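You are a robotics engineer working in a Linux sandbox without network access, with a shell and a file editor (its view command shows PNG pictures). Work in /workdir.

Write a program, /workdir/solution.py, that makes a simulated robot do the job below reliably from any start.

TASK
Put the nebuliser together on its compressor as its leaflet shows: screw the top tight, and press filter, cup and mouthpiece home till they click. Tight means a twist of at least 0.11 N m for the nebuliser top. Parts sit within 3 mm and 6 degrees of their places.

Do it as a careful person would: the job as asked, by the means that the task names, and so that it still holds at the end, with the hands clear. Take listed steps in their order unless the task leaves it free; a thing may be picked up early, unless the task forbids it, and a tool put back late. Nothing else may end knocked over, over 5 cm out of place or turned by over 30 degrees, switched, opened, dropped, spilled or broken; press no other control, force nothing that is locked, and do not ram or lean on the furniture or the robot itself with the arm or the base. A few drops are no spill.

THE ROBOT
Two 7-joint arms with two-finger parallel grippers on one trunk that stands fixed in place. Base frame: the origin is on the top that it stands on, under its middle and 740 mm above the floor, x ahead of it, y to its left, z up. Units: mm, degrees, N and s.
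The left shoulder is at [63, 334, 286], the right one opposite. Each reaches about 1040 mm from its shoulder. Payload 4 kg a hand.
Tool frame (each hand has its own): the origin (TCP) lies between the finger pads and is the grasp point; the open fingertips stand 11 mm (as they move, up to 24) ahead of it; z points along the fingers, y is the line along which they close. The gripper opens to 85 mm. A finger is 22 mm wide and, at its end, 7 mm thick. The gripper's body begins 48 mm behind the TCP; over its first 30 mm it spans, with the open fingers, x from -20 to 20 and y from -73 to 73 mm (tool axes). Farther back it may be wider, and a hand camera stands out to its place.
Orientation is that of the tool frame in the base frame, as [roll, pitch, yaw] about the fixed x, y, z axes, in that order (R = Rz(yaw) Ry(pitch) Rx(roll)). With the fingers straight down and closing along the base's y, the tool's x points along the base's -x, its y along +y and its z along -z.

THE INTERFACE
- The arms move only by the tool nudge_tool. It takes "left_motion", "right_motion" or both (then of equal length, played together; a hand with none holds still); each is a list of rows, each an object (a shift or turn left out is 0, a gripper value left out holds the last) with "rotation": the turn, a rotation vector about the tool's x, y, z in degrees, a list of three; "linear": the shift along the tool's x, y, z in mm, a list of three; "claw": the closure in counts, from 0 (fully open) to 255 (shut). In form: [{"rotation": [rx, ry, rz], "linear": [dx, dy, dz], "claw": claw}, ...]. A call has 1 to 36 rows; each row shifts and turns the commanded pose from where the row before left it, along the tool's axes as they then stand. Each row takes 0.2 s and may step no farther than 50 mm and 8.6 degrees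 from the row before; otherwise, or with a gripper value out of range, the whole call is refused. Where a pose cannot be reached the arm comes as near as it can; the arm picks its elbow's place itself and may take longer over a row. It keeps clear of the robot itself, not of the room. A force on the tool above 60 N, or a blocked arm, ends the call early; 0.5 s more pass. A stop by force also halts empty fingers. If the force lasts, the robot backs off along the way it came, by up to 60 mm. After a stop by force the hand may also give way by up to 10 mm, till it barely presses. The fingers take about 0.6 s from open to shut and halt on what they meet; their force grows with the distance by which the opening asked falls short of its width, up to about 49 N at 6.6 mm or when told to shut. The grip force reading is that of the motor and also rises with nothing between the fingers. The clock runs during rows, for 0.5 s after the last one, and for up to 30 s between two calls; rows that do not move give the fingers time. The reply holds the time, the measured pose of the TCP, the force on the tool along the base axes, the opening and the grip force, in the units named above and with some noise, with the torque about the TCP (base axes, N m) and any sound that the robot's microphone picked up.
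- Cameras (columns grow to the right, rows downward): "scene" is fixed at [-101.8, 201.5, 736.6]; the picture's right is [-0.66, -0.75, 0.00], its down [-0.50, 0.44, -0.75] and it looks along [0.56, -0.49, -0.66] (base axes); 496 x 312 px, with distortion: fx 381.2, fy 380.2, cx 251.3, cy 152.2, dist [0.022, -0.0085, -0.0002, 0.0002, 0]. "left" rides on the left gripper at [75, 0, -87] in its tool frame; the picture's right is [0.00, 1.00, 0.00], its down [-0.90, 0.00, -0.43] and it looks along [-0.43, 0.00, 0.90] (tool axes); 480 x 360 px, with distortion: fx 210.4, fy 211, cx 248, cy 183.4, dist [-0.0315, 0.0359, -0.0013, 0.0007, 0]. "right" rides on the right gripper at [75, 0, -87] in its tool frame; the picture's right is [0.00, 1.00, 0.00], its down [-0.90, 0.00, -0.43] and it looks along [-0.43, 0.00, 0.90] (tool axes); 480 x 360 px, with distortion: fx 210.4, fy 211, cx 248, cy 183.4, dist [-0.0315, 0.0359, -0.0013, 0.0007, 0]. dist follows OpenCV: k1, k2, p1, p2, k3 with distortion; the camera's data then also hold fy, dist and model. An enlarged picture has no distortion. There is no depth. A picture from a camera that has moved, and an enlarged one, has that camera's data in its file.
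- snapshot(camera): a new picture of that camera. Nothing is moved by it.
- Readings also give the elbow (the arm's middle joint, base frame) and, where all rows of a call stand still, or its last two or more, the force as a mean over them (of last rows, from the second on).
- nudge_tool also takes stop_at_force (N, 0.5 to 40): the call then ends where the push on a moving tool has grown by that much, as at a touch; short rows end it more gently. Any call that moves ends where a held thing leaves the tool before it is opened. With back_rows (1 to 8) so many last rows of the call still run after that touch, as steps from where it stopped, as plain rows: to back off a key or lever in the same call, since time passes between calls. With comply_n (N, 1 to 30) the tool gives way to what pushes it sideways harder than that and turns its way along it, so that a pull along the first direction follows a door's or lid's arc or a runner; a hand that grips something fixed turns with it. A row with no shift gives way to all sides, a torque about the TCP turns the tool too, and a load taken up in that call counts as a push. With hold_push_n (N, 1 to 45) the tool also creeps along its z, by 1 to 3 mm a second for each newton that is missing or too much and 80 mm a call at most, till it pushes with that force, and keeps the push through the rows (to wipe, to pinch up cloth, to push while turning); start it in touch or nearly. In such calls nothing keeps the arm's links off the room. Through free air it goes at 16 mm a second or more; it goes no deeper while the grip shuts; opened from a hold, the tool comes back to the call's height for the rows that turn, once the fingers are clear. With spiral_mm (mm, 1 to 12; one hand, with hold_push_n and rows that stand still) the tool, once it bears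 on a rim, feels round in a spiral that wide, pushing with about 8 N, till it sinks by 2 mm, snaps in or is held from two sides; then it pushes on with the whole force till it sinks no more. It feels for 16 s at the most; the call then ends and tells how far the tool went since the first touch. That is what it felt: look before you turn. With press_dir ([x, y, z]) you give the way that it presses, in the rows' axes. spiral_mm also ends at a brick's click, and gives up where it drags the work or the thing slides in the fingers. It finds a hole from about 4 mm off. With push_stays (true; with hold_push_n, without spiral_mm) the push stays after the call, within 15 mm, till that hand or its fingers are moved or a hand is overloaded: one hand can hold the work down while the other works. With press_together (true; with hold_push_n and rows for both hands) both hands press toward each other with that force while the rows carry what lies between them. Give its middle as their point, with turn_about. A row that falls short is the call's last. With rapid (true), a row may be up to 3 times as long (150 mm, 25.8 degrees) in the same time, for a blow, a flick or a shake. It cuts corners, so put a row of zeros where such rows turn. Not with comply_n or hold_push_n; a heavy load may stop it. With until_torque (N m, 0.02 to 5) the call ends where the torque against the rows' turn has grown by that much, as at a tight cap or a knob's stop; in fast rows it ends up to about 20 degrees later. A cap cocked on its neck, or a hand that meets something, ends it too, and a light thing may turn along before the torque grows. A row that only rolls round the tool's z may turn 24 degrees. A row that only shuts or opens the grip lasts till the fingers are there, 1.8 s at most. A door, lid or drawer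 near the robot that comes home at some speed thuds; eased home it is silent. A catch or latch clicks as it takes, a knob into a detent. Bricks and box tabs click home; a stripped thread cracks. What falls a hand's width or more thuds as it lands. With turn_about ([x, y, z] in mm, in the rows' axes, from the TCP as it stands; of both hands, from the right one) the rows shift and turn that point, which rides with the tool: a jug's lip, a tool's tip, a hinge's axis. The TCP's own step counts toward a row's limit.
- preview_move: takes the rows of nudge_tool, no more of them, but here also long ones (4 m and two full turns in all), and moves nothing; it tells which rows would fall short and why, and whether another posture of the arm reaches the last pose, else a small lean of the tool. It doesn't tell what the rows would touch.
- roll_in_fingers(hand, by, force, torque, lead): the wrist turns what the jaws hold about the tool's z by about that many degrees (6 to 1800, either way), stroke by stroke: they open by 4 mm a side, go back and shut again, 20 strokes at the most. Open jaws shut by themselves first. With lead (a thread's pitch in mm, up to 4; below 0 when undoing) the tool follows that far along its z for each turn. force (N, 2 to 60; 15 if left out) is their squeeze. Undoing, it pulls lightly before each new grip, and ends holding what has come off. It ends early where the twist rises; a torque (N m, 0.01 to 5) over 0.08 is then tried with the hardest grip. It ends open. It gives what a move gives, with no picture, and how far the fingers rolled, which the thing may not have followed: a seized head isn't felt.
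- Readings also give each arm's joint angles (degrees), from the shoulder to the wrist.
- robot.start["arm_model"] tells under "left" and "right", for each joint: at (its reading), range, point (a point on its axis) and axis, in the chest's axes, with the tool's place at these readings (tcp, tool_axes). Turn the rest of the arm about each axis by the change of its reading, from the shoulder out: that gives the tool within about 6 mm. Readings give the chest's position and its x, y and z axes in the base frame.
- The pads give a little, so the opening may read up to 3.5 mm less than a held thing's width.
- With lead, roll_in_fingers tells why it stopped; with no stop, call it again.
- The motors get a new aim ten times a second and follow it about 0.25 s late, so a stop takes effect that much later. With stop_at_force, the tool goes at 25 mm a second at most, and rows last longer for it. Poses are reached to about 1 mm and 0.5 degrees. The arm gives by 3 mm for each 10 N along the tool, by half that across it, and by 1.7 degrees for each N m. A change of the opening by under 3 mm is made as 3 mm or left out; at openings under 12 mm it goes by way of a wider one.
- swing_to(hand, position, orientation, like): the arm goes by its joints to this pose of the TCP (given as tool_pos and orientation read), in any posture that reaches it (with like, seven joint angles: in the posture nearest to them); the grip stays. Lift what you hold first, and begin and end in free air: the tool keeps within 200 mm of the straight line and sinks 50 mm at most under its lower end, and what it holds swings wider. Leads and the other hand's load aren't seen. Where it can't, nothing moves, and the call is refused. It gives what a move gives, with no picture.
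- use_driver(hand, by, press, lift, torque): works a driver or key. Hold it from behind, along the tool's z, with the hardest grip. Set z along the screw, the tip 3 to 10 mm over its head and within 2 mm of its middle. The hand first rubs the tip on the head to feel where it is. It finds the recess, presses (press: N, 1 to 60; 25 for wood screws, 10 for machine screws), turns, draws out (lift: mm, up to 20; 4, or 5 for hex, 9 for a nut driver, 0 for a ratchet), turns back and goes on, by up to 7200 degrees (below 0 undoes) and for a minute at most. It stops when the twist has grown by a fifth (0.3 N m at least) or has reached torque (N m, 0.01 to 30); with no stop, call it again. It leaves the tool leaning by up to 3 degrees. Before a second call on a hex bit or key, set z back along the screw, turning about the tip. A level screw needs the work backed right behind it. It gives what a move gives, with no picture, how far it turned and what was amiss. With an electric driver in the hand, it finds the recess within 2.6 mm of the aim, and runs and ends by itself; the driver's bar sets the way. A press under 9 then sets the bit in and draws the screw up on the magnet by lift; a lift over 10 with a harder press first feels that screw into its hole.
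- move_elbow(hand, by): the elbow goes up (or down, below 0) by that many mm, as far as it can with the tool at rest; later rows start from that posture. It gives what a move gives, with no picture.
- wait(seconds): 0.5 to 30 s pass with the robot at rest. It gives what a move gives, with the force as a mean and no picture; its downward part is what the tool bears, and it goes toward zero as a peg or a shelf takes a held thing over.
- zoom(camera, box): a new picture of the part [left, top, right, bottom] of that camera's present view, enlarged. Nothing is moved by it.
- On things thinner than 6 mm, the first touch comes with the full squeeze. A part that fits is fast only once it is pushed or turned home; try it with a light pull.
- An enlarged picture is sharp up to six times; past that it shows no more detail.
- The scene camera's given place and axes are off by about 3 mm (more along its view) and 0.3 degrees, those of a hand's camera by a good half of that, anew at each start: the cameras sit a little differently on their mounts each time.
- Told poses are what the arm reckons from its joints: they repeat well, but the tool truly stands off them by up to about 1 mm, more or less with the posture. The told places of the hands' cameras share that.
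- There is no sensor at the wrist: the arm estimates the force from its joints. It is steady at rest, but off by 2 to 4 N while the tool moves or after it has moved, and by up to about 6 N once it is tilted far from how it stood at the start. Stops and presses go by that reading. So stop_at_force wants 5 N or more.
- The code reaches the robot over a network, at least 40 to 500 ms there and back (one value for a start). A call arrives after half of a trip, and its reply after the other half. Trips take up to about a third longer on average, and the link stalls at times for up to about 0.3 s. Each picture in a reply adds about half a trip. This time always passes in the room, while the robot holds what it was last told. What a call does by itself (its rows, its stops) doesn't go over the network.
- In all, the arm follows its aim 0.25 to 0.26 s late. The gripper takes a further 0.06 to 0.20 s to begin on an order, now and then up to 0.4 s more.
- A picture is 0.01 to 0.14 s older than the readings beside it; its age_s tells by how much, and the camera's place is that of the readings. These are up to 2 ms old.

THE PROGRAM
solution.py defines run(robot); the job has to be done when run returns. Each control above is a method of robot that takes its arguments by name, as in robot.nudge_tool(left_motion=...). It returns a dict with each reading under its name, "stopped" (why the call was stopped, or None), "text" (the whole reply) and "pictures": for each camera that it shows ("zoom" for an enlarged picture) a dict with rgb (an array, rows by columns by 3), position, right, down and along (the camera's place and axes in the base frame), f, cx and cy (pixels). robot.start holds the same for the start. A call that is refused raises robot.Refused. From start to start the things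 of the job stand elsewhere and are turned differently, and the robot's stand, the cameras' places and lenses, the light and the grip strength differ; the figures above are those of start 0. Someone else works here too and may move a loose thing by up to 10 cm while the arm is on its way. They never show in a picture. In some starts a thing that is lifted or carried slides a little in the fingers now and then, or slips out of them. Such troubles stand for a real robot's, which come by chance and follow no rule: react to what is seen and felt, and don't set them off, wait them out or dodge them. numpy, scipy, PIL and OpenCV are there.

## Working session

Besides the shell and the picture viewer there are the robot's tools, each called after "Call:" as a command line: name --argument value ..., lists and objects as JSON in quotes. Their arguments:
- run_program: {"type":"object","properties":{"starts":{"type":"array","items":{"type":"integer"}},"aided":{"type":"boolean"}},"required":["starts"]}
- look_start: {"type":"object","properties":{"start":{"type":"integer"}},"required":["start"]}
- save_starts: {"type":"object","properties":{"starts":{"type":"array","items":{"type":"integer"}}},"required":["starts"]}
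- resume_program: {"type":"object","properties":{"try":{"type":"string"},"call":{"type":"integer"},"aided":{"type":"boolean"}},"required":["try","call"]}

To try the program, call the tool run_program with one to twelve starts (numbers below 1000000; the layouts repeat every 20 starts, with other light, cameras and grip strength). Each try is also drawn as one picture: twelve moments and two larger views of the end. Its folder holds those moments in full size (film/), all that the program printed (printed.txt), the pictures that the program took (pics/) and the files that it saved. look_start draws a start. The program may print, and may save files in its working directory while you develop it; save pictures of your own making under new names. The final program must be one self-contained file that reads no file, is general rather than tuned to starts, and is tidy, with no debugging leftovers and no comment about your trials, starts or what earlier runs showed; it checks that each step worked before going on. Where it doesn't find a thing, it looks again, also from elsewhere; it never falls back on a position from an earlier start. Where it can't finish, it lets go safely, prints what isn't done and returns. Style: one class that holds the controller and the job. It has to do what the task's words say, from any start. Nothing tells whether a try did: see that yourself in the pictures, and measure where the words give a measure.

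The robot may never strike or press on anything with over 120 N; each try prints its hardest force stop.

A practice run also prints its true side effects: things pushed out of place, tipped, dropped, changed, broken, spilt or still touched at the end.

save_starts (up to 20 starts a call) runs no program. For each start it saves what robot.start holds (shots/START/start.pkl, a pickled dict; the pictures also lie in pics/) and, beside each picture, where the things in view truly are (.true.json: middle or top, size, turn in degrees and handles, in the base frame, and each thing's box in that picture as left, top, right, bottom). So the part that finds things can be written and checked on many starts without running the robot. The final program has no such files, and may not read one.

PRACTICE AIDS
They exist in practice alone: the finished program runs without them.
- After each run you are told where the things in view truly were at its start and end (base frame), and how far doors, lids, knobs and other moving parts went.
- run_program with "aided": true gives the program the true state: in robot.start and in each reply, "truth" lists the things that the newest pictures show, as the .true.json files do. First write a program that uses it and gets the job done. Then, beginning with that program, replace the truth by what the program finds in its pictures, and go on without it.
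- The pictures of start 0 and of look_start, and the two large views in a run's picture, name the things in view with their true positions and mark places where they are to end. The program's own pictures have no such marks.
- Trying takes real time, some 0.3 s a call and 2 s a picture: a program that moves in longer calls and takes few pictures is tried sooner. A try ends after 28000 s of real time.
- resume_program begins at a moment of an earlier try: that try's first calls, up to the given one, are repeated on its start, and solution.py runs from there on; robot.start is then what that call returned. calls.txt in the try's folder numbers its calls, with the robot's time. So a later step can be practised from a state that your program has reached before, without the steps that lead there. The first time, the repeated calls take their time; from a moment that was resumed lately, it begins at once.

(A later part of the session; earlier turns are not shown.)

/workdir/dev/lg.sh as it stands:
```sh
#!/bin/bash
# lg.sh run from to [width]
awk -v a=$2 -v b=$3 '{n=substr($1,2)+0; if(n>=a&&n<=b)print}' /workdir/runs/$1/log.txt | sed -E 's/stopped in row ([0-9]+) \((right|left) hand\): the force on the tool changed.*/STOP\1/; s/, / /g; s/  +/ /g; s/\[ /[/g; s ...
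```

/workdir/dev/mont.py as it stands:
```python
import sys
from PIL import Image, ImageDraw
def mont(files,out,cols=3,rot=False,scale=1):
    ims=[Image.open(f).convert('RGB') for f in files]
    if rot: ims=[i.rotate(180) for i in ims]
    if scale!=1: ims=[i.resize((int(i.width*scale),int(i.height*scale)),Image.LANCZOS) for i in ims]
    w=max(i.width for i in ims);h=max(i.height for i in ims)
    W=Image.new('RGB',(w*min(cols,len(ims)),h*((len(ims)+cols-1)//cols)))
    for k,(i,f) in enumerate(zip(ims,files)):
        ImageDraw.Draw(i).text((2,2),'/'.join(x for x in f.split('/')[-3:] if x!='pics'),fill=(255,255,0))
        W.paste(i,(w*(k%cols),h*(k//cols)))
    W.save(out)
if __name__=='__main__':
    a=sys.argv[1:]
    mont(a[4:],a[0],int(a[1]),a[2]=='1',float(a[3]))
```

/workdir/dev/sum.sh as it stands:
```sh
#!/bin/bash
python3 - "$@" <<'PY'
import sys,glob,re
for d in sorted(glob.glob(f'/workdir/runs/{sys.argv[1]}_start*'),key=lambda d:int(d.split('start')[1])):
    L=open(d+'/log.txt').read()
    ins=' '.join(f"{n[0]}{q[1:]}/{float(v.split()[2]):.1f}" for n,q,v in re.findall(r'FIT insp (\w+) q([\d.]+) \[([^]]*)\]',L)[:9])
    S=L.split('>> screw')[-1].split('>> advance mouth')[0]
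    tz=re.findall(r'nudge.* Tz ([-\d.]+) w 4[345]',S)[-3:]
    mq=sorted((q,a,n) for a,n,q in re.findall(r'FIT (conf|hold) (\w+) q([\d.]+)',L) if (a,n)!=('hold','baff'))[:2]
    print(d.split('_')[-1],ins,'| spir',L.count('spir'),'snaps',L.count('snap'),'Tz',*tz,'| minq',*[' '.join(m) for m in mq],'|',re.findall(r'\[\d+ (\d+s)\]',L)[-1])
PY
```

Call:
run_program --starts '[1,23,24,27,28,31,34,36,39,42]' --aided true

```text
start 1: the program ran to its end; ended at 380 s after 249 calls; force stops 0; side effects: none; picture: runs/029_start1/film.png
truly, at the start (base frame, mm): nebuliser compressor middle [356.0, -196.0, 46.0], turned 30.0 degrees; green baffle middle [203.0, -327.0, 28.0], turned 86.0 degrees; yellow air filter middle [424.0, -373.0, 11.0], turned -34.0 degrees; medicine cup middle [149.0, -76.0, 19.0], turned -90.0 degrees; nebuliser top middle [183.0, -186.0, 23.0], turned 21.0 degrees; white mouthpiece middle [223.0, -110.0, 13.0], turned 88.0 degrees; yellow pot lid middle [400.0, 7.0, 6.0], turned -65.0 degrees; teal pot lid middle [469.0, 83.0, 6.0], turned -54.0 degrees; red pot lid middle [398.0, 82.0, 6.0], turned -76.0 degrees; blue pot lid middle [323.0, 8.0, 6.0], turned -87.0 degrees; purple pot lid middle [322.0, 81.0, 6.0], turned -98.0 degrees; nebuliser leaflet middle [612.0, -285.0, 133.0], turned -91.0 degrees; orange pot lid middle [254.0, 9.0, 6.0], turned -109.0 degrees; green pot lid middle [256.0, 80.0, 6.0], turned -120.0 degrees
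truly, at the end (base frame, mm): nebuliser compressor middle [356.0, -196.0, 46.0], turned 30.0 degrees; green baffle middle [203.0, -327.0, 28.0], turned 86.0 degrees; yellow air filter middle [403.0, -188.0, 89.0], turned -4.0 degrees; medicine cup middle [206.0, 18.0, 29.0], turned 15.0 degrees; nebuliser top middle [183.0, -186.0, 23.0], turned 21.0 degrees; white mouthpiece middle [223.0, -110.0, 13.0], turned 88.0 degrees; nebuliser leaflet middle [612.0, -285.0, 133.0], turned -91.0 degrees; yellow pot lid middle [400.0, 7.0, 6.0], turned -65.0 degrees; blue pot lid middle [323.0, 8.0, 6.0], turned -87.0 degrees; orange pot lid middle [254.0, 9.0, 6.0], turned -109.0 degrees; carousel base middle [358.0, 240.0, 41.0], turned -90.0 degrees; red pot lid middle [398.0, 82.0, 6.0], turned -76.0 degrees; teal pot lid middle [469.0, 83.0, 6.0], turned -54.0 degrees; purple pot lid middle [322.0, 81.0, 6.0], turned -98.0 degrees; carousel leaflet middle [627.0, 280.0, 133.0], turned -90.0 degrees; green pot lid middle [256.0, 80.0, 6.0], turned -120.0 degrees
(cup) [99] Setback: the cup is no longer where it was.
[108] Setback: the cup is no longer where it was.
[117] Setback: the cup is no longer where it was.
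[127] Setback: the cup is no longer where it was.
[140] Setback: the cup is no longer where it was.
[151] Setback: the cup is no longer where it was.
[161] Setback: the cup is no longer where it was.
[171] Setback: the cup is no longer where it was.
[181] Setback: the cup is no longer where it was.
[190] Setback: the cup is no longer where it was.
[202] Setback: the cup is no longer where it was.
[213] Setback: the cup is no longer where it was.
[226] Setback: the cup is no longer where it was.
[237] Setback: the cup is no longer where it was.
[247] Setback: the cup is no longer where it was.
Not done: cup, baffle, top, mouthpiece.

start 23: the program ran to its end; ended at 571 s after 354 calls; force stops 0; side effects: none; picture: runs/029_start23/film.png
truly, at the start (base frame, mm): nebuliser compressor middle [361.0, -233.0, 46.0], turned 122.0 degrees; green baffle middle [225.0, -65.0, 28.0], turned -120.0 degrees; yellow air filter middle [288.0, -394.0, 11.0], turned 111.0 degrees; medicine cup middle [298.0, -83.0, 19.0], turned -51.0 degrees; nebuliser top middle [149.0, -84.0, 23.0], turned -113.0 degrees; white mouthpiece middle [206.0, -319.0, 13.0], turned -20.0 degrees; nebuliser leaflet middle [584.0, -163.0, 133.0], turned -93.0 degrees; yellow pot lid middle [400.0, 57.0, 6.0], turned -65.0 degrees; teal pot lid middle [469.0, 133.0, 6.0], turned -54.0 degrees; blue pot lid middle [323.0, 58.0, 6.0], turned -87.0 degrees; red pot lid middle [398.0, 132.0, 6.0], turned -76.0 degrees; purple pot lid middle [322.0, 131.0, 6.0], turned -98.0 degrees; orange pot lid middle [254.0, 59.0, 6.0], turned -109.0 degrees
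truly, at the end (base frame, mm): nebuliser compressor middle [360.0, -233.0, 46.0], turned 121.0 degrees; yellow air filter middle [351.0, -187.0, 89.0], turned 142.0 degrees; medicine cup middle [386.0, -259.0, 107.0], turned 120.0 degrees; nebuliser top middle [386.0, -259.0, 147.0], turned 37.0 degrees; white mouthpiece middle [398.0, -252.0, 169.0], turned 122.0 degrees; nebuliser leaflet middle [584.0, -163.0, 133.0], turned -93.0 degrees; carousel base middle [358.0, 290.0, 41.0], turned -90.0 degrees; yellow pot lid middle [400.0, 57.0, 6.0], turned -65.0 degrees; blue pot lid middle [323.0, 58.0, 6.0], turned -87.0 degrees; orange pot lid middle [254.0, 59.0, 6.0], turned -109.0 degrees; carousel leaflet middle [627.0, 330.0, 133.0], turned -90.0 degrees
(cup) (mou) (mou) The nebuliser is put together.

start 24: the program ran to its end; ended at 551 s after 352 calls; force stops 0; side effects: none; picture: runs/029_start24/film.png
truly, at the start (base frame, mm): nebuliser compressor middle [407.0, -98.0, 46.0], turned 154.0 degrees; green baffle middle [268.0, -40.0, 28.0], turned -52.0 degrees; yellow air filter middle [249.0, -110.0, 11.0], turned 12.0 degrees; medicine cup middle [309.0, -267.0, 19.0], turned -87.0 degrees; nebuliser top middle [444.0, -234.0, 23.0], turned 125.0 degrees; white mouthpiece middle [191.0, -69.0, 13.0], turned 106.0 degrees; nebuliser leaflet middle [629.0, -146.0, 133.0], turned -91.0 degrees; yellow pot lid middle [400.0, 107.0, 6.0], turned -65.0 degrees; teal pot lid middle [469.0, 183.0, 6.0], turned -54.0 degrees; red pot lid middle [398.0, 182.0, 6.0], turned -76.0 degrees; blue pot lid middle [323.0, 108.0, 6.0], turned -87.0 degrees; purple pot lid middle [322.0, 181.0, 6.0], turned -98.0 degrees; orange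 pot lid middle [254.0, 109.0, 6.0], turned -109.0 degrees; carousel leaflet middle [627.0, 380.0, 133.0], turned -90.0 degrees; green pot lid middle [256.0, 180.0, 6.0], turned -120.0 degrees
truly, at the end (base frame, mm): nebuliser compressor middle [408.0, -95.0, 46.0], turned 150.0 degrees; yellow air filter middle [378.0, -59.0, 89.0], turned 26.0 degrees; medicine cup middle [443.0, -107.0, 107.0], turned -90.0 degrees; nebuliser top middle [443.0, -107.0, 147.0], turned -85.0 degrees; white mouthpiece middle [450.0, -95.0, 170.0], turned 150.0 degrees; nebuliser leaflet middle [629.0, -146.0, 133.0], turned -91.0 degrees; carousel base middle [358.0, 340.0, 41.0], turned -90.0 degrees; carousel leaflet middle [627.0, 380.0, 133.0], turned -90.0 degrees; yellow pot lid middle [400.0, 107.0, 6.0], turned -65.0 degrees; purple pot lid middle [322.0, 181.0, 6.0], turned -98.0 degrees; red pot lid middle [398.0, 182.0, 6.0], turned -76.0 degrees; blue pot lid middle [323.0, 108.0, 6.0], turned -87.0 degrees; green pot lid middle [256.0, 180.0, 6.0], turned -120.0 degrees
(cup) (mou) The nebuliser is put together.

start 27: the program ran to its end; ended at 553 s after 419 calls; force stops 0; side effects: none; picture: runs/029_start27/film.png
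truly, at the start (base frame, mm): nebuliser compressor middle [294.0, -161.0, 46.0], turned 162.0 degrees; green baffle middle [236.0, -38.0, 28.0], turned -80.0 degrees; yellow air filter middle [308.0, -280.0, 11.0], turned -26.0 degrees; medicine cup middle [141.0, -180.0, 19.0], turned 46.0 degrees; nebuliser top middle [191.0, -413.0, 23.0], turned -40.0 degrees; white mouthpiece middle [283.0, -355.0, 13.0], turned 148.0 degrees; nebuliser leaflet middle [535.0, -151.0, 133.0], turned -85.0 degrees; teal pot lid middle [419.0, 133.0, 6.0], turned -54.0 degrees; yellow pot lid middle [350.0, 57.0, 6.0], turned -65.0 degrees; red pot lid middle [348.0, 132.0, 6.0], turned -76.0 degrees; blue pot lid middle [273.0, 58.0, 6.0], turned -87.0 degrees; carousel leaflet middle [577.0, 330.0, 133.0], turned -90.0 degrees; purple pot lid middle [272.0, 131.0, 6.0], turned -98.0 degrees; orange pot lid middle [204.0, 59.0, 6.0], turned -109.0 degrees
truly, at the end (base frame, mm): nebuliser compressor middle [294.0, -161.0, 46.0], turned 161.0 degrees; yellow air filter middle [258.0, -131.0, 89.0], turned 90.0 degrees; medicine cup middle [330.0, -165.0, 107.0], turned 161.0 degrees; nebuliser top middle [330.0, -165.0, 147.0], turned -165.0 degrees; white mouthpiece middle [335.0, -152.0, 169.0], turned 160.0 degrees; nebuliser leaflet middle [535.0, -151.0, 133.0], turned -85.0 degrees; carousel leaflet middle [577.0, 330.0, 133.0], turned -90.0 degrees; carousel base middle [308.0, 290.0, 41.0], turned -90.0 degrees; yellow pot lid middle [350.0, 57.0, 6.0], turned -65.0 degrees; blue pot lid middle [273.0, 58.0, 6.0], turned -87.0 degrees
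(cup) (cup) (mou) (mou) The nebuliser is put together.

start 28: the program ran to its end; ended at 517 s after 390 calls; force stops 0; side effects: none; picture: runs/029_start28/film.png
truly, at the start (base frame, mm): nebuliser compressor middle [413.0, -72.0, 46.0], turned 111.0 degrees; green baffle middle [192.0, 3.0, 28.0], turned 91.0 degrees; yellow air filter middle [290.0, -77.0, 11.0], turned 82.0 degrees; medicine cup middle [243.0, -206.0, 19.0], turned -61.0 degrees; nebuliser top middle [364.0, -302.0, 23.0], turned 52.0 degrees; white mouthpiece middle [138.0, -78.0, 13.0], turned 167.0 degrees; nebuliser leaflet middle [623.0, -189.0, 133.0], turned -90.0 degrees; yellow pot lid middle [400.0, 107.0, 6.0], turned -65.0 degrees; blue pot lid middle [323.0, 108.0, 6.0], turned -87.0 degrees; teal pot lid middle [469.0, 183.0, 6.0], turned -54.0 degrees; red pot lid middle [398.0, 182.0, 6.0], turned -76.0 degrees; purple pot lid middle [322.0, 181.0, 6.0], turned -98.0 degrees; orange pot lid middle [254.0, 109.0, 6.0], turned -109.0 degrees
truly, at the end (base frame, mm): nebuliser compressor middle [413.0, -72.0, 46.0], turned 109.0 degrees; yellow air filter middle [413.0, -26.0, 89.0], turned 86.0 degrees; medicine cup middle [432.0, -104.0, 107.0], turned -73.0 degrees; nebuliser top middle [432.0, -104.0, 147.0], turned -94.0 degrees; white mouthpiece middle [445.0, -99.0, 170.0], turned 110.0 degrees; nebuliser leaflet middle [623.0, -189.0, 133.0], turned -90.0 degrees; carousel base middle [358.0, 340.0, 41.0], turned -90.0 degrees; carousel leaflet middle [627.0, 380.0, 133.0], turned -90.0 degrees; yellow pot lid middle [400.0, 107.0, 6.0], turned -65.0 degrees; purple pot lid middle [322.0, 181.0, 6.0], turned -98.0 degrees; red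 pot lid middle [398.0, 182.0, 6.0], turned -76.0 degrees; blue pot lid middle [323.0, 108.0, 6.0], turned -87.0 degrees; green pot lid middle [256.0, 180.0, 6.0], turned -120.0 degrees
(cup) [114] Setback: the cup is no longer where it was.
(mou) (mou) The nebuliser is put together.

start 31: the program ran to its end; ended at 603 s after 383 calls; force stops 0; side effects: none; picture: runs/029_start31/film.png
truly, at the start (base frame, mm): nebuliser compressor middle [414.0, -80.0, 46.0], turned 71.0 degrees; green baffle middle [459.0, -230.0, 28.0], turned 137.0 degrees; yellow air filter middle [381.0, -275.0, 11.0], turned 106.0 degrees; medicine cup middle [145.0, -127.0, 19.0], turned -4.0 degrees; nebuliser top middle [277.0, -182.0, 23.0], turned 54.0 degrees; white mouthpiece middle [172.0, -232.0, 13.0], turned 106.0 degrees; nebuliser leaflet middle [621.0, -162.0, 133.0], turned -92.0 degrees; yellow pot lid middle [400.0, 107.0, 6.0], turned -65.0 degrees; blue pot lid middle [323.0, 108.0, 6.0], turned -87.0 degrees; teal pot lid middle [469.0, 183.0, 6.0], turned -54.0 degrees; red pot lid middle [398.0, 182.0, 6.0], turned -76.0 degrees; purple pot lid middle [322.0, 181.0, 6.0], turned -98.0 degrees; orange pot lid middle [254.0, 109.0, 6.0], turned -109.0 degrees
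truly, at the end (base frame, mm): nebuliser compressor middle [414.0, -80.0, 46.0], turned 69.0 degrees; green baffle middle [408.0, -116.0, 126.0], turned 116.0 degrees; yellow air filter middle [445.0, -45.0, 89.0], turned 141.0 degrees; medicine cup middle [409.0, -116.0, 107.0], turned -52.0 degrees; nebuliser top middle [409.0, -116.0, 147.0], turned -178.0 degrees; white mouthpiece middle [421.0, -121.0, 169.0], turned 69.0 degrees; nebuliser leaflet middle [621.0, -162.0, 133.0], turned -92.0 degrees; carousel base middle [358.0, 340.0, 41.0], turned -90.0 degrees; carousel leaflet middle [627.0, 380.0, 133.0], turned -90.0 degrees; yellow pot lid middle [400.0, 107.0, 6.0], turned -65.0 degrees; purple pot lid middle [322.0, 181.0, 6.0], turned -98.0 degrees; red pot lid middle [398.0, 182.0, 6.0], turned -76.0 degrees; blue pot lid middle [323.0, 108.0, 6.0], turned -87.0 degrees; green pot lid middle [256.0, 180.0, 6.0], turned -120.0 degrees
[31] Setback: the filter is no longer where it was.
(cup) (cup) (mou) The nebuliser is put together.

start 34: the program ran to its end; ended at 597 s after 400 calls; force stops 0; side effects: none; picture: runs/029_start34/film.png
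truly, at the start (base frame, mm): nebuliser compressor middle [409.0, -113.0, 46.0], turned 175.0 degrees; green baffle middle [190.0, -378.0, 28.0], turned -103.0 degrees; yellow air filter middle [340.0, -402.0, 11.0], turned 154.0 degrees; medicine cup middle [234.0, -243.0, 19.0], turned 37.0 degrees; nebuliser top middle [399.0, -268.0, 23.0], turned 30.0 degrees; white mouthpiece middle [241.0, -123.0, 13.0], turned 13.0 degrees; nebuliser leaflet middle [611.0, -229.0, 133.0], turned -89.0 degrees; yellow pot lid middle [400.0, 7.0, 6.0], turned -65.0 degrees; teal pot lid middle [469.0, 83.0, 6.0], turned -54.0 degrees; red pot lid middle [398.0, 82.0, 6.0], turned -76.0 degrees; blue pot lid middle [323.0, 8.0, 6.0], turned -87.0 degrees; purple pot lid middle [322.0, 81.0, 6.0], turned -98.0 degrees; orange pot lid middle [254.0, 9.0, 6.0], turned -109.0 degrees; green pot lid middle [256.0, 80.0, 6.0], turned -120.0 degrees
truly, at the end (base frame, mm): nebuliser compressor middle [409.0, -113.0, 46.0], turned 175.0 degrees; yellow air filter middle [367.0, -93.0, 89.0], turned -151.0 degrees; medicine cup middle [446.0, -108.0, 107.0], turned -65.0 degrees; nebuliser top middle [446.0, -108.0, 147.0], turned -140.0 degrees; white mouthpiece middle [447.0, -94.0, 169.0], turned 175.0 degrees; nebuliser leaflet middle [611.0, -229.0, 133.0], turned -89.0 degrees; yellow pot lid middle [400.0, 7.0, 6.0], turned -65.0 degrees; blue pot lid middle [323.0, 8.0, 6.0], turned -87.0 degrees; orange pot lid middle [254.0, 9.0, 6.0], turned -109.0 degrees; carousel base middle [358.0, 240.0, 41.0], turned -90.0 degrees; red pot lid middle [398.0, 82.0, 6.0], turned -76.0 degrees; teal pot lid middle [469.0, 83.0, 6.0], turned -54.0 degrees; purple pot lid middle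 [322.0, 81.0, 6.0], turned -98.0 degrees; carousel leaflet middle [627.0, 280.0, 133.0], turned -90.0 degrees; green pot lid middle [256.0, 80.0, 6.0], turned -120.0 degrees
(cup) (cup) (mou) (mou) The nebuliser is put together.

start 36: the program ran to its end; ended at 580 s after 397 calls; force stops 0; side effects: none; picture: runs/029_start36/film.png
truly, at the start (base frame, mm): nebuliser compressor middle [419.0, -142.0, 46.0], turned -51.0 degrees; green baffle middle [279.0, -338.0, 28.0], turned -28.0 degrees; yellow air filter middle [292.0, -283.0, 11.0], turned 76.0 degrees; medicine cup middle [168.0, -350.0, 19.0], turned -19.0 degrees; nebuliser top middle [435.0, -325.0, 23.0], turned -114.0 degrees; white mouthpiece middle [227.0, -124.0, 13.0], turned -101.0 degrees; teal pot lid middle [469.0, 83.0, 6.0], turned -54.0 degrees; yellow pot lid middle [400.0, 7.0, 6.0], turned -65.0 degrees; red pot lid middle [398.0, 82.0, 6.0], turned -76.0 degrees; nebuliser leaflet middle [627.0, -260.0, 133.0], turned -90.0 degrees; carousel leaflet middle [627.0, 280.0, 133.0], turned -90.0 degrees; blue pot lid middle [323.0, 8.0, 6.0], turned -87.0 degrees; purple pot lid middle [322.0, 81.0, 6.0], turned -98.0 degrees; orange pot lid middle [254.0, 9.0, 6.0], turned -109.0 degrees; green pot lid middle [256.0, 80.0, 6.0], turned -120.0 degrees; carousel base middle [358.0, 240.0, 41.0], turned -90.0 degrees
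truly, at the end (base frame, mm): nebuliser compressor middle [419.0, -142.0, 46.0], turned -51.0 degrees; yellow air filter middle [434.0, -186.0, 89.0], turned 55.0 degrees; medicine cup middle [390.0, -119.0, 107.0], turned -51.0 degrees; nebuliser top middle [390.0, -119.0, 147.0], turned 135.0 degrees; white mouthpiece middle [379.0, -127.0, 169.0], turned -52.0 degrees; nebuliser leaflet middle [627.0, -260.0, 133.0], turned -90.0 degrees; yellow pot lid middle [400.0, 7.0, 6.0], turned -65.0 degrees; blue pot lid middle [323.0, 8.0, 6.0], turned -87.0 degrees; orange pot lid middle [254.0, 9.0, 6.0], turned -109.0 degrees; carousel base middle [358.0, 240.0, 41.0], turned -90.0 degrees; red pot lid middle [398.0, 82.0, 6.0], turned -76.0 degrees; purple pot lid middle [322.0, 81.0, 6.0], turned -98.0 degrees; teal pot lid middle [469.0, 83.0, 6.0], turned -54.0 degrees; carousel leaflet middle [627.0, 280.0, 133.0], turned -90.0 degrees; green pot lid middle [256.0, 80.0, 6.0], turned -120.0 degrees
(cup) (cup) (mou) (mou) The nebuliser is put together.

start 39: the program ran to its end; ended at 497 s after 367 calls; force stops 0; side effects: none; picture: runs/029_start39/film.png
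truly, at the start (base frame, mm): nebuliser compressor middle [418.0, -66.0, 46.0], turned -4.0 degrees; green baffle middle [191.0, -224.0, 28.0], turned -95.0 degrees; yellow air filter middle [357.0, -262.0, 11.0], turned -33.0 degrees; medicine cup middle [224.0, -80.0, 19.0], turned -167.0 degrees; nebuliser top middle [337.0, -196.0, 23.0], turned -34.0 degrees; white mouthpiece middle [361.0, -360.0, 13.0], turned -137.0 degrees; nebuliser leaflet middle [620.0, -95.0, 133.0], turned -90.0 degrees; yellow pot lid middle [400.0, 107.0, 6.0], turned -65.0 degrees; teal pot lid middle [469.0, 183.0, 6.0], turned -54.0 degrees; red pot lid middle [398.0, 182.0, 6.0], turned -76.0 degrees; blue pot lid middle [323.0, 108.0, 6.0], turned -87.0 degrees; purple pot lid middle [322.0, 181.0, 6.0], turned -98.0 degrees; orange pot lid middle [254.0, 109.0, 6.0], turned -109.0 degrees
truly, at the end (base frame, mm): nebuliser compressor middle [418.0, -67.0, 46.0], turned -4.0 degrees; yellow air filter middle [461.0, -85.0, 89.0], turned 23.0 degrees; medicine cup middle [382.0, -72.0, 107.0], turned -65.0 degrees; nebuliser top middle [382.0, -72.0, 147.0], turned 142.0 degrees; white mouthpiece middle [380.0, -86.0, 169.0], turned -6.0 degrees; nebuliser leaflet middle [620.0, -95.0, 133.0], turned -90.0 degrees; carousel base middle [358.0, 340.0, 41.0], turned -90.0 degrees; carousel leaflet middle [627.0, 380.0, 133.0], turned -90.0 degrees; yellow pot lid middle [400.0, 107.0, 6.0], turned -65.0 degrees; purple pot lid middle [322.0, 181.0, 6.0], turned -98.0 degrees; red pot lid middle [398.0, 182.0, 6.0], turned -76.0 degrees; green pot lid middle [256.0, 180.0, 6.0], turned -120.0 degrees; blue pot lid middle [323.0, 108.0, 6.0], turned -87.0 degrees
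(cup) (mou) (mou) The nebuliser is put together.

start 42: the program ran to its end; ended at 877 s after 472 calls; force stops 1, the hardest at 60 N; side effects: none; picture: runs/029_start42/film.png
truly, at the start (base frame, mm): nebuliser compressor middle [360.0, -162.0, 46.0], turned 139.0 degrees; green baffle middle [293.0, -12.0, 28.0], turned -161.0 degrees; yellow air filter middle [254.0, -370.0, 11.0], turned 117.0 degrees; medicine cup middle [195.0, -113.0, 19.0], turned -146.0 degrees; nebuliser top middle [210.0, -250.0, 23.0], turned 50.0 degrees; white mouthpiece middle [353.0, -379.0, 13.0], turned 137.0 degrees; nebuliser leaflet middle [577.0, -210.0, 133.0], turned -90.0 degrees; yellow pot lid middle [350.0, 57.0, 6.0], turned -65.0 degrees; teal pot lid middle [419.0, 133.0, 6.0], turned -54.0 degrees; red pot lid middle [348.0, 132.0, 6.0], turned -76.0 degrees; blue pot lid middle [273.0, 58.0, 6.0], turned -87.0 degrees
truly, at the end (base frame, mm): nebuliser compressor middle [360.0, -161.0, 46.0], turned 137.0 degrees; green baffle middle [392.0, -180.0, 126.0], turned -175.0 degrees; yellow air filter middle [339.0, -119.0, 89.0], turned 149.0 degrees; medicine cup middle [392.0, -180.0, 107.0], turned 17.0 degrees; nebuliser top middle [392.0, -180.0, 147.0], turned -94.0 degrees; white mouthpiece middle [402.0, -170.0, 169.0], turned 137.0 degrees; nebuliser leaflet middle [577.0, -210.0, 133.0], turned -90.0 degrees; carousel leaflet middle [577.0, 330.0, 133.0], turned -90.0 degrees; carousel base middle [308.0, 290.0, 41.0], turned -90.0 degrees; yellow pot lid middle [350.0, 57.0, 6.0], turned -65.0 degrees; blue pot lid middle [273.0, 58.0, 6.0], turned -87.0 degrees; orange pot lid middle [204.0, 59.0, 6.0], turned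 -109.0 degrees
(cup) [160] Setback: the baffle has slipped out of the hand.
[176] Setback: the fingers didn't get the baffle.
[192] Setback: the fingers didn't get the baffle.
[208] Setback: the fingers didn't get the baffle.
(baf) (baf) (mou) The nebuliser is put together.
```

```bash
cd /workdir && dev/sum.sh 029; dev/lg.sh 029_start1 78 120 170; ls runs/029_start1 | grep -E "^m(08|09|10)"
```

```text
start1 f.80/2.4 | spir 0 snaps 1 Tz | minq 0.75 hold cup 0.78 conf filt | 380s
start23 f.72/1.9 c.97/1.6 b.95/2.3 t.92/5.4 t.91/0.8 m.83/6.5 | spir 0 snaps 3 Tz 0.16 0.76 0.89 | minq 0.65 conf comp 0.65 conf comp | 571s
start24 f.85/2.4 c.94/1.4 b.74/2.1 t.91/4.6 t.89/0.2 m.74/6.2 | spir 0 snaps 3 Tz -0.01 0.49 0.64 | minq 0.57 conf mout 0.63 conf comp | 551s
start27 f.77/2.0 c.95/1.5 b.94/1.7 t.90/4.5 t.89/0.2 m.89/6.2 | spir 0 snaps 3 Tz 0.35 0.76 0.86 | minq 0.65 conf mout 0.66 conf mout | 552s
start28 f.83/2.2 c.91/0.9 b.78/1.9 t.92/3.9 t.91/-0.7 m.76/4.9 | spir 0 snaps 3 Tz 0.28 0.83 0.87 | minq 0.64 hold mout 0.65 conf comp | 517s
start31 f.73/1.3 c.93/1.6 b.86/2.6 t.91/4.9 t.93/0.7 m.86/6.0 | spir 0 snaps 3 Tz 0.27 0.71 0.77 | minq 0.61 conf mout 0.67 conf comp | 603s
start34 f.77/1.7 c.96/1.6 b.76/0.2 t.94/4.6 t.94/0.1 m.89/5.4 | spir 0 snaps 3 Tz 0.29 0.95 0.73 | minq 0.68 conf cup 0.70 conf comp | 596s
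start36 f.73/1.5 c.94/1.8 b.70/2.0 t.92/4.8 t.91/0.3 m.87/5.2 | spir 0 snaps 3 Tz 0.18 0.8 0.73 | minq 0.62 conf mout 0.62 conf mout | 580s
start39 f.82/2.2 c.93/1.6 b.69/0.2 t.92/4.4 t.91/0.4 m.87/5.0 | spir 0 snaps 3 Tz 0.14 0.9 0.63 | minq 0.64 conf mout 0.65 hold cup | 497s
start42 f.79/2.8 c.90/1.5 b.79/2.0 t.92/5.0 t.92/0.7 m.79/5.2 | spir 0 snaps 3 Tz 0.13 0.75 0.96 | minq 0.58 conf comp 0.58 conf comp | 877s
[78] FIT conf cup q0.85 [-0.3 -0.1 -0. ] [-0. 0. -3.7] err [-0.5 -0.2 -0.1] tilt 90/90
[79] nudge [145.2 -61.6 34.3] [-164.1 19.3 123.4] F [0.5 0.8 0.3] Tz 0.04 w 36.8 43.0 
[80] FIT conf cup q0.89 [-0.6 -0.4 0. ] [-0.1 -0.2 2.4] err [-0.1 0.4 -0. ] tilt 90/90
[81] nudge stop [144.6 -61.8 68.9] [-164.1 19.3 123.4] F [-0.2 0.2 -0.7] Tz -0.16 w 36.8 43.2 
[82] FIT hold cup q0.75 [0.8 -0.1 -0.2] [-0.6 0. -0.7] err [0. 0.1 -0.6] tilt 89/90
[82] >> lay_down
[82] >> stopover
[82] -> [160. -40. 0.] tilt 0 cpu 3.9
[83] swing [140.2 -80.2 61.6] [-136.0 -17.0 142.8] F [0.7 0.8 0.7] Tz 0.12 w 36.8 43.0 
[84] swing [175.7 -40.3 78.4] [179.9 -69.6 -179.9] F [0.1 0.3 1.9] Tz 0.18 w 36.8 43.0 
[85] FIT hold cup q0.84 [0.3 0. 0.5] [0.1 0.1 0.2] err [0.1 -0.2 -0.2] tilt 0/0 yaw 0.4
[86] nudge stop [175.6 -39.7 51.5] [-179.9 -69.6 -180.0] F [-0.1 0.7 2.6] Tz 0.35 w 36.8 43.0 
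[87] nudge stop [175.4 -40.1 43.9] [-179.9 -69.6 179.9] F [0.2 0.9 3.6] Tz 0.33 w 36.8 42.5 ['STOP9
[88] nudge [175.4 -40.2 43.8] [-179.9 -69.6 179.9] F [0.4 1.0 2.9] Tz 0.35 w 49.6 0.1 
[89] nudge [241.0 -40.9 68.8] [179.9 -69.4 180.0] F [0.7 0.2 1.3] Tz 0.16 w 49.6 0.1 
[90] ID cup q0.76 [159.4 -39. 30. ] tilt 0
[90] >> advance cup
[90] >> survey
[91] swing [312.5 -79.3 136.1] [-138.6 -22.0 114.1] F [0.7 0.6 0.6] Tz 0.22 w 49.6 0.1 
[92] swing [368.8 -131.9 221.8] [-160.0 10.5 63.9] F [0.6 0.4 -0.5] Tz 0.11 w 49.6 0.1 
[93] swing [400.1 -199.9 320.3] [-179.8 -0.1 0.3] F [0.5 1.5 -1.7] Tz -0.04 w 49.6 0.1 
[95] FIT conf top q0.90 [-1. -1.7 1.3] [0. 0. -0.] err [-0.3 0.9 -0.5] tilt 0/0
[96] FIT conf comp q0.90 [-0.1 0.2 -0. ] [-0. -0. -0.] err [0.3 0.4 0. ] tilt 0/0
[96] >> best_grasp cup
[96] -> lean 0 w 38 cpu 1.0 [71. 28. -0. 132. 0. 20. -26.]
[96] >> pick cup
[97] nudge [400.1 -199.9 320.0] [-179.8 -0.1 0.3] F [0.4 1.5 -1.4] Tz -0.04 w 49.6 0.1 
[98] swing [159.1 -39.5 122.5] [180.0 0.2 45.2] F [1.0 0.0 -0.5] Tz 0.07 w 49.6 0.1 
[99] MOVED cup ([160.0 -40.0 29.0] 96) [206.0 18.0 29.0] 1
[99] FIT LOST cup q0.21 [-5. 4.7 0. ] [-0. 0. 19.3] err [-51.6 -52.3 -0. ] tilt 0/1 yaw -12.8
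[99] !! the cup is no longer where it was
[99] >> back_off
[100] nudge [159.4 -39.4 122.7] [-179.9 0.2 45.1] F [1.1 -0.1 -0.5] Tz 0.07 w 49.6 0.1 
[100] >> advance cup
[100] >> survey
[101] swing [400.5 -200.1 320.2] [-179.8 0.0 0.2] F [-0.2 0.9 -0.6] Tz 0.0 w 49.6 0.1 
[103] FIT conf top q0.90 [0.3 -0.1 -0. ] [0. 0. -0.] err [-0. 0.9 -0.5] tilt 0/0
[104] FIT conf comp q0.89 [0.2 -0. -0. ] [-0. -0. -0.] err [0.5 0.4 -0. ] tilt 0/0
[105] ID cup q0.74 [185.8 34. 19. ] tilt 90
[105] >> best_grasp cup
[105] -> lean 20 w 38 cpu 0.3 [53. 38. -0. 122. -46. 28. -47.]
[105] >> pick cup
[106] nudge [400.4 -199.8 320.1] [-179.9 0.0 0.2] F [-0.1 1.0 -0.7] Tz 0.0 w 49.6 0.1 
[107] swing [215.3 11.5 97.0] [-180.0 20.0 -36.4] F [0.7 0.8 0.8] Tz 0.19 w 49.6 0.1 
[108] FIT LOST cup q0.43 [1.8 -3.3 -0. ] [0.2 0.3 14.8] err [-19.3 13.3 -10. ] tilt 90/0 yaw 9.0
[108] !! the cup is no longer where it was
[108] >> back_off
[109] nudge [216.0 11.5 97.7] [-180.0 20.0 -36.3] F [0.4 1.0 0.7] Tz 0.15 w 49.6 0.0 
[109] >> advance cup
[109] >> survey
[110] swing [400.4 -200.9 320.5] [180.0 0.1 0.2] F [1.5 1.2 0.3] Tz 0.01 w 49.6 0.1 
[112] FIT conf top q0.90 [0.1 0. -0. ] [0. 0. 0.] err [0.1 0.9 -0.5] tilt 0/0
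[113] FIT conf comp q0.88 [0. -0.1 0. ] [-0. -0. 0.] err [0.6 0.3 -0. ] tilt 0/0
[114] ID cup q0.71 [185.7 33.9 19. ] tilt 90
[114] >> best_grasp cup
[114] -> lean 20 w 38 cpu 0.4 [53. 38. -0. 122. -46. 28. -47.]
[114] >> pick cup
[115] nudge [400.2 -200.1 319.8] [179.9 0.2 0.2] F [1.4 1.4 0.4] Tz 0.01 w 49.6 0.1 
[116] swing [216.4 11.7 97.1] [179.9 20.0 -36.0] F [0.7 0.0 0.5] Tz 0.26 w 49.6 0.0 
[117] FIT LOST cup q0.46 [1.7 -2.9 -0. ] [0. -0.1 -24.8] err [-19.4 13.6 -10. ] tilt 90/0 yaw 8.7
[117] !! the cup is no longer where it was
[117] >> back_off
[118] nudge [215.6 12.0 97.6] [-180.0 20.1 -36.0] F [0.8 -0.3 0.4] Tz 0.19 w 49.6 0.0 
[118] >> advance cup
[118] >> survey
[119] swing [400.4 -200.4 320.0] [-179.9 0.0 0.1] F [0.7 0.9 -0.1] Tz -0.06 w 49.6 0.0 
m080_cup_co89.jpg
m082_cup_ho75.jpg
m085_cup_ho84.jpg
m090_cup_id76.jpg
m095_top_co90.jpg
m096_comp_co90.jpg
m099_cup_LO21.jpg
m103_top_co90.jpg
m104_comp_co89.jpg
m105_cup_id74.jpg
m108_cup_LO43.jpg
```

```bash
cd /workdir && dev/lg.sh 029_start42 150 235 175
```

```text
[150] swing [292.6 -12.0 136.8] [179.8 0.2 60.2] F [0.6 0.4 1.7] Tz 0.01 w 25.0 0.1 
[151] FIT conf baff q0.89 [0.3 -0.1 0. ] [-0. 0. 0.] err [0.7 -0.7 0. ] tilt 0/0
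[152] nudge stop [293.5 -12.9 101.9] [179.9 0.1 60.1] F [0.4 0.4 1.6] Tz -0.05 w 25.0 0.1 
[153] FIT conf baff q0.90 [0. -0.1 0. ] [0. 0. -0.] err [0.7 -0.8 0. ] tilt 0/0
[154] nudge stop [293.1 -12.9 67.4] [179.9 0.2 60.1] F [-1.0 -0.5 1.5] Tz 0.02 w 25.0 0.0 
[155] FIT conf baff q0.90 [0.1 -0. 0. ] [0. 0. -0.] err [0.8 -0.8 0. ] tilt 0/0
[156] nudge [293.2 -12.8 67.5] [179.9 0.1 60.1] F [-1.0 -0.4 1.8] Tz 0.01 w 12.8 35.7 
[157] FIT conf baff q0.88 [-0.1 0.1 -0. ] [0. -0. 0.] err [0.7 -0.7 0. ] tilt 0/0
[158] nudge stop [293.3 -12.8 102.5] [179.9 0.1 60.1] F [2.0 -1.4 0.8] Tz -0.13 w 12.8 35.3 
[159] FIT hold baff q0.93 [0.1 0.1 -0.1] [-0.2 0.2 -0. ] err [0.9 -0.6 -0. ] tilt 0/0
[159] >> insert
[160] swing [234.4 -40.0 112.3] [-179.9 2.6 52.2] F [2.1 1.4 -0.3] Tz 0.06 w 3.2 0.0 ['stopped (right hand): the held thing left the tool; the commanded pose is now the measur
[160] !! the baffle has slipped out of the hand
[160] >> back_off
[161] nudge [234.9 -39.7 112.1] [-179.9 2.6 52.3] F [1.9 0.3 -0.2] Tz 0.05 w 3.2 0.0 
[161] >> advance baffle
[161] >> survey
[162] swing [399.7 -200.3 320.8] [-179.8 -0.1 0.1] F [0.1 0.4 -0.7] Tz 0.02 w 3.2 0.0 
[164] FIT conf mout q0.92 [0. -0.1 -0. ] [-0. -0. -0.] err [0.1 -1.2 0.5] tilt 90/90
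[165] FIT conf comp q0.85 [-0.1 0. 0. ] [-0. -0. 0.] err [0.2 -0.5 -0. ] tilt 0/0
[166] ID baffle q0.37 [205.7 119.7 10.1] tilt 98
[167] ID baffle q0.88 [219.6 -68.3 10.1] tilt 98
[167] >> best_grasp baffle
[167] -> lean 17 w 12 cpu 0.2 [79. 33. -0. 141. 70. 18. 82.]
[167] >> pick baffle
[168] nudge [399.7 -199.8 320.3] [-179.9 -0.1 0.2] F [1.2 -0.7 -0.8] Tz -0.01 w 25.3 0.1 
[169] swing [323.1 -115.8 193.1] [173.5 13.3 109.6] F [0.6 -1.3 -1.8] Tz 0.09 w 25.3 0.1 
[170] swing [178.6 -82.8 98.2] [-165.0 8.2 -128.4] F [0.5 0.6 1.3] Tz -0.03 w 25.3 0.0 
[171] FIT conf baff q0.87 [0.2 0.8 0. ] [0. 0.2 -0. ] err [0.4 0.4 -0.4] tilt 98/98
[172] nudge stop [189.2 -84.7 64.9] [-165.0 8.2 -128.0] F [-0.3 0.2 0.3] Tz 0.16 w 25.3 0.2 
[173] FIT conf baff q0.91 [-0.5 0.2 -0. ] [-0. -0.1 -0. ] err [-0. 0.6 -0.4] tilt 98/98
[174] nudge stop [199.1 -85.9 31.6] [-165.0 8.2 -128.0] F [-0.5 -0.6 2.3] Tz 0.12 w 25.3 0.1 
[175] FIT conf baff q0.89 [-0. -0.1 0. ] [0. 0. -0.] err [-0.1 0.5 -0.4] tilt 98/98
[176] nudge [198.4 -86.0 35.0] [-165.0 8.4 -128.1] F [0.0 -0.7 12.5] Tz -0.06 w 0.0 34.7 
[176] !! the fingers didn't get the baffle
[176] >> back_off
[177] nudge [187.9 -83.9 69.5] [-165.0 8.1 -128.1] F [1.4 -0.9 1.8] Tz 0.01 w 1.9 0.2 ['stopped in row 3 (right hand): the held thing left the tool; the commanded pose is now 
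[177] >> advance baffle
[177] >> survey
[178] swing [345.5 -123.6 177.6] [171.2 15.7 107.7] F [0.3 0.7 0.9] Tz -0.08 w 1.9 0.1 
[179] swing [400.1 -200.4 320.0] [-179.9 0.0 0.0] F [-0.9 1.1 -1.2] Tz -0.17 w 1.9 0.0 
[181] FIT conf mout q0.92 [0. 0.5 -0. ] [0.1 0. -0. ] err [0.1 -0.7 0.5] tilt 90/90
[182] FIT conf comp q0.85 [-0. 0.4 -0. ] [-0. -0. 0.] err [0.2 -0.2 -0. ] tilt 0/0
[183] FIT conf baff q0.97 [5.4 -2.9 -0. ] [-0. -0.4 0. ] err [0.3 -0.4 -0.4] tilt 98/98
[183] >> best_grasp baffle
[183] -> lean 17 w 12 cpu 0.2 [78. 33. -0. 141. 71. 18. 82.]
[183] >> pick baffle
[184] nudge [399.9 -200.3 320.0] [-179.9 0.0 0.1] F [-0.9 1.2 -1.1] Tz -0.17 w 25.0 0.0 
[185] swing [326.4 -118.2 192.3] [173.8 13.4 109.3] F [1.9 0.6 2.6] Tz 0.02 w 25.0 0.0 
[186] swing [183.6 -85.0 98.3] [-165.0 8.3 -128.6] F [1.7 1.4 0.7] Tz -0.06 w 25.0 0.1 
[187] FIT conf baff q0.86 [0.1 0.3 0. ] [0. 0.2 -0. ] err [0.4 -0.1 -0.4] tilt 98/98
[188] nudge stop [193.8 -86.1 64.3] [-165.0 8.2 -128.2] F [0.1 -1.0 1.7] Tz 0.16 w 25.0 0.0 
[189] FIT conf baff q0.90 [-0.2 0.2 -0. ] [-0. -0. 0.] err [0.2 0.1 -0.4] tilt 98/98
[190] nudge stop [204.4 -88.2 31.2] [-165.1 8.2 -128.2] F [1.8 -0.7 0.7] Tz 0.12 w 25.0 0.1 
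[191] FIT conf baff q0.88 [0.1 0.2 0. ] [0. -0. -0.] err [0.4 0.3 -0.4] tilt 98/98
[192] nudge [203.7 -87.9 35.3] [-165.0 8.4 -128.2] F [-0.5 -1.2 14.2] Tz 0.11 w 0.0 34.9 
[192] !! the fingers didn't get the baffle
[192] >> back_off
[193] nudge [192.4 -87.0 69.7] [-165.0 8.3 -128.1] F [0.6 1.5 0.9] Tz -0.22 w 1.9 0.0 ['stopped in row 3 (right hand): the held thing left the tool; the commanded pose is now 
[193] >> advance baffle
[193] >> survey
[194] swing [348.9 -126.4 178.4] [171.2 15.9 107.5] F [1.3 0.3 0.0] Tz -0.06 w 1.9 0.1 
[195] swing [399.8 -199.9 319.9] [179.9 -0.1 -0.1] F [0.6 0.1 0.1] Tz -0.01 w 1.9 0.0 
[197] FIT conf mout q0.93 [0. -0.7 0. ] [-0. -0. -0.] err [0.1 -1.4 0.5] tilt 90/90
[198] FIT conf comp q0.86 [0.2 -0.5 0. ] [-0. -0. -0.] err [0.3 -0.7 0. ] tilt 0/0
[199] FIT conf baff q0.97 [1.6 -0.8 -0. ] [0. 1.6 -0. ] err [0.1 -0.6 -0.4] tilt 98/98
[199] >> best_grasp baffle
[199] -> lean 17 w 12 cpu 0.2 [77. 33. -0. 141. 75. 18. 81.]
[199] >> pick baffle
[200] nudge [400.0 -200.3 319.9] [179.9 -0.1 0.0] F [0.7 0.0 0.2] Tz -0.01 w 25.0 0.0 
[201] swing [328.9 -120.3 193.3] [173.3 13.6 110.2] F [1.1 1.0 1.7] Tz 0.0 w 25.0 0.1 
[202] swing [186.0 -87.2 98.4] [-165.1 8.1 -126.5] F [1.4 1.3 0.5] Tz -0.01 w 25.0 0.1 
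[203] FIT conf baff q0.90 [-0. 1. 0.] [0. 0.2 -0. ] err [0. 0.4 -0.4] tilt 98/98
[204] nudge stop [196.0 -86.9 64.6] [-165.1 8.1 -126.6] F [-0.7 0.7 1.2] Tz 0.03 w 25.0 0.1 
[205] FIT conf baff q0.89 [-0.1 0.2 -0. ] [-0. -0.1 0. ] err [-0. 0.6 -0.4] tilt 98/98
[206] nudge stop [205.9 -88.2 31.3] [-165.1 8.1 -126.6] F [-0.4 0.6 1.0] Tz -0.01 w 25.0 0.1 
[207] FIT conf baff q0.88 [0.1 0. 0. ] [0. 0. -0.] err [0.1 0.6 -0.4] tilt 98/98
[208] nudge [204.8 -88.3 35.4] [-165.1 8.3 -126.5] F [0.3 1.7 6.4] Tz -0.09 w 1.9 0.5 ['heard: thud' 'stops so far: 1 the hardest at 60 N' 'stopped in row 1 (right hand): the 
[208] !! the fingers didn't get the baffle
[208] >> back_off
[209] nudge [185.3 -86.7 102.6] [-165.1 8.1 -126.6] F [-0.8 1.4 0.7] Tz -0.01 w 1.9 0.1 ['stops so far: 1 the hardest at 60 N']
[209] >> advance baffle
[209] >> survey
[210] swing [327.3 -121.3 196.3] [173.4 13.5 109.9] F [-0.5 0.1 0.8] Tz -0.01 w 1.9 0.1 ['stops so far: 1 the hardest at 60 N']
[211] swing [399.9 -200.1 320.4] [-180.0 0.0 0.0] F [0.7 1.4 0.5] Tz -0.18 w 1.9 0.1 ['stops so far: 1 the hardest at 60 N']
[213] FIT conf mout q0.93 [0.2 0.2 -0. ] [0. 0. -0.] err [0.3 -1.2 0.5] tilt 90/90
[214] FIT conf comp q0.84 [0.1 0. -0. ] [-0. -0. -0.] err [0.4 -0.7 -0. ] tilt 0/0
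[215] FIT conf baff q0.94 [0.5 -2.7 -0. ] [0.2 7.2 -0. ] err [1. -0.3 -0.4] tilt 98/98
[215] >> best_grasp baffle
[215] -> lean 12 w 12 cpu 0.1 [58. 36. -0. 125. 1. 31. 2.]
[215] >> pick baffle
[216] nudge [399.8 -200.1 320.2] [179.9 0.0 0.0] F [0.7 1.1 0.6] Tz -0.16 w 25.0 0.1 ['stops so far: 1 the hardest at 60 N']
[217] swing [223.4 -78.0 96.7] [179.7 11.9 60.8] F [2.4 -0.4 -0.1] Tz -0.07 w 25.0 0.0 ['stops so far: 1 the hardest at 60 N']
[218] FIT conf baff q0.91 [0.2 0.1 0. ] [0. 0.1 -0. ] err [1.2 -0.2 -0.4] tilt 98/98
[219] nudge stop [220.4 -83.7 62.4] [179.8 11.8 60.7] F [-0.4 0.2 3.3] Tz 0.08 w 25.0 0.0 ['stops so far: 1 the hardest at 60 N']
[220] FIT conf baff q0.87 [-0.1 0.1 0. ] [-0. -0.1 -0. ] err [1.1 -0.1 -0.4] tilt 98/98
[221] nudge stop [216.4 -90.4 28.0] [179.8 11.8 60.7] F [0.8 0.9 1.4] Tz 0.17 w 25.0 0.0 ['stops so far: 1 the hardest at 60 N']
[222] FIT conf baff q0.81 [0.2 -0. 0. ] [-0. -0.2 -0. ] err [1.3 -0.1 -0.4] tilt 98/98
[223] nudge [216.5 -90.2 28.0] [179.8 11.8 60.7] F [0.6 1.0 1.2] Tz 0.17 w 13.1 43.8 ['stops so far: 1 the hardest at 60 N']
[224] FIT conf baff q0.87 [0.3 -0.1 -0. ] [0. 0.6 0. ] err [0.6 -0.2 0.6] tilt 98/98
[225] nudge stop [216.4 -90.3 63.3] [179.8 11.8 60.7] F [0.5 1.3 0.6] Tz -0.18 w 13.1 43.9 ['stops so far: 1 the hardest at 60 N']
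[226] FIT hold baff q0.95 [-0.1 0. -0.2] [-0.7 0.2 -0. ] err [0.5 -0.3 0.8] tilt 98/98
[226] >> lay_down
[226] >> stopover
[226] -> [441. -32. 14.] tilt 98 cpu 1.2
[227] swing [216.4 -90.1 85.3] [179.8 11.8 60.7] F [-0.4 1.2 0.3] Tz -0.07 w 13.1 43.8 ['stops so far: 1 the hardest at 60 N']
[228] swing [401.7 -8.6 85.3] [-179.9 11.1 -30.5] F [0.7 1.0 0.4] Tz -0.09 w 13.1 43.9 ['stops so far: 1 the hardest at 60 N']
[229] swing [401.4 -8.6 62.8] [-179.9 11.1 -30.5] F [-0.3 1.0 1.1] Tz 0.01 w 13.1 44.1 ['stops so far: 1 the hardest at 60 N']
[230] FIT hold baff q0.92 [0. -0. 0.] [-0. 0. 0.] err [-0.5 -1. -0.5] tilt 98/99
[231] nudge stop [401.3 -8.3 35.7] [-179.9 11.1 -30.5] F [0.1 0.5 2.3] Tz -0.05 w 13.1 43.4 ['stops so far: 1 the hardest at 60 N']
[232] nudge stop [401.3 -8.6 28.5] [-179.9 11.1 -30.5] F [-0.9 2.0 1.9] Tz -0.03 w 13.1 43.6 ['stops so far: 1 the hardest at 60 N' 'STOP9
[233] nudge [401.3 -8.6 28.4] [-179.9 11.1 -30.5] F [-0.8 2.2 1.6] Tz -0.02 w 26.9 0.0 ['stops so far: 1 the hardest at 60 N']
[234] nudge [413.2 -15.3 97.3] [-179.9 11.0 -30.5] F [-0.8 0.7 0.8] Tz -0.05 w 26.9 0.1 ['stops so far: 1 the hardest at 60 N']
[235] ID baffle q0.82 [420.2 -20.1 10.1] tilt 98
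[235] >> advance baffle
[235] >> survey
```

```bash
cd /workdir && ls runs/029_start1/pics | head -0; python3 dev/mont.py view/a.png 3 0 1 runs/029_start1/m099_cup_LO21.jpg runs/029_start1/m105_cup_id74.jpg runs/029_start1/m108_cup_LO43.jpg
```

```text
(no output)
```

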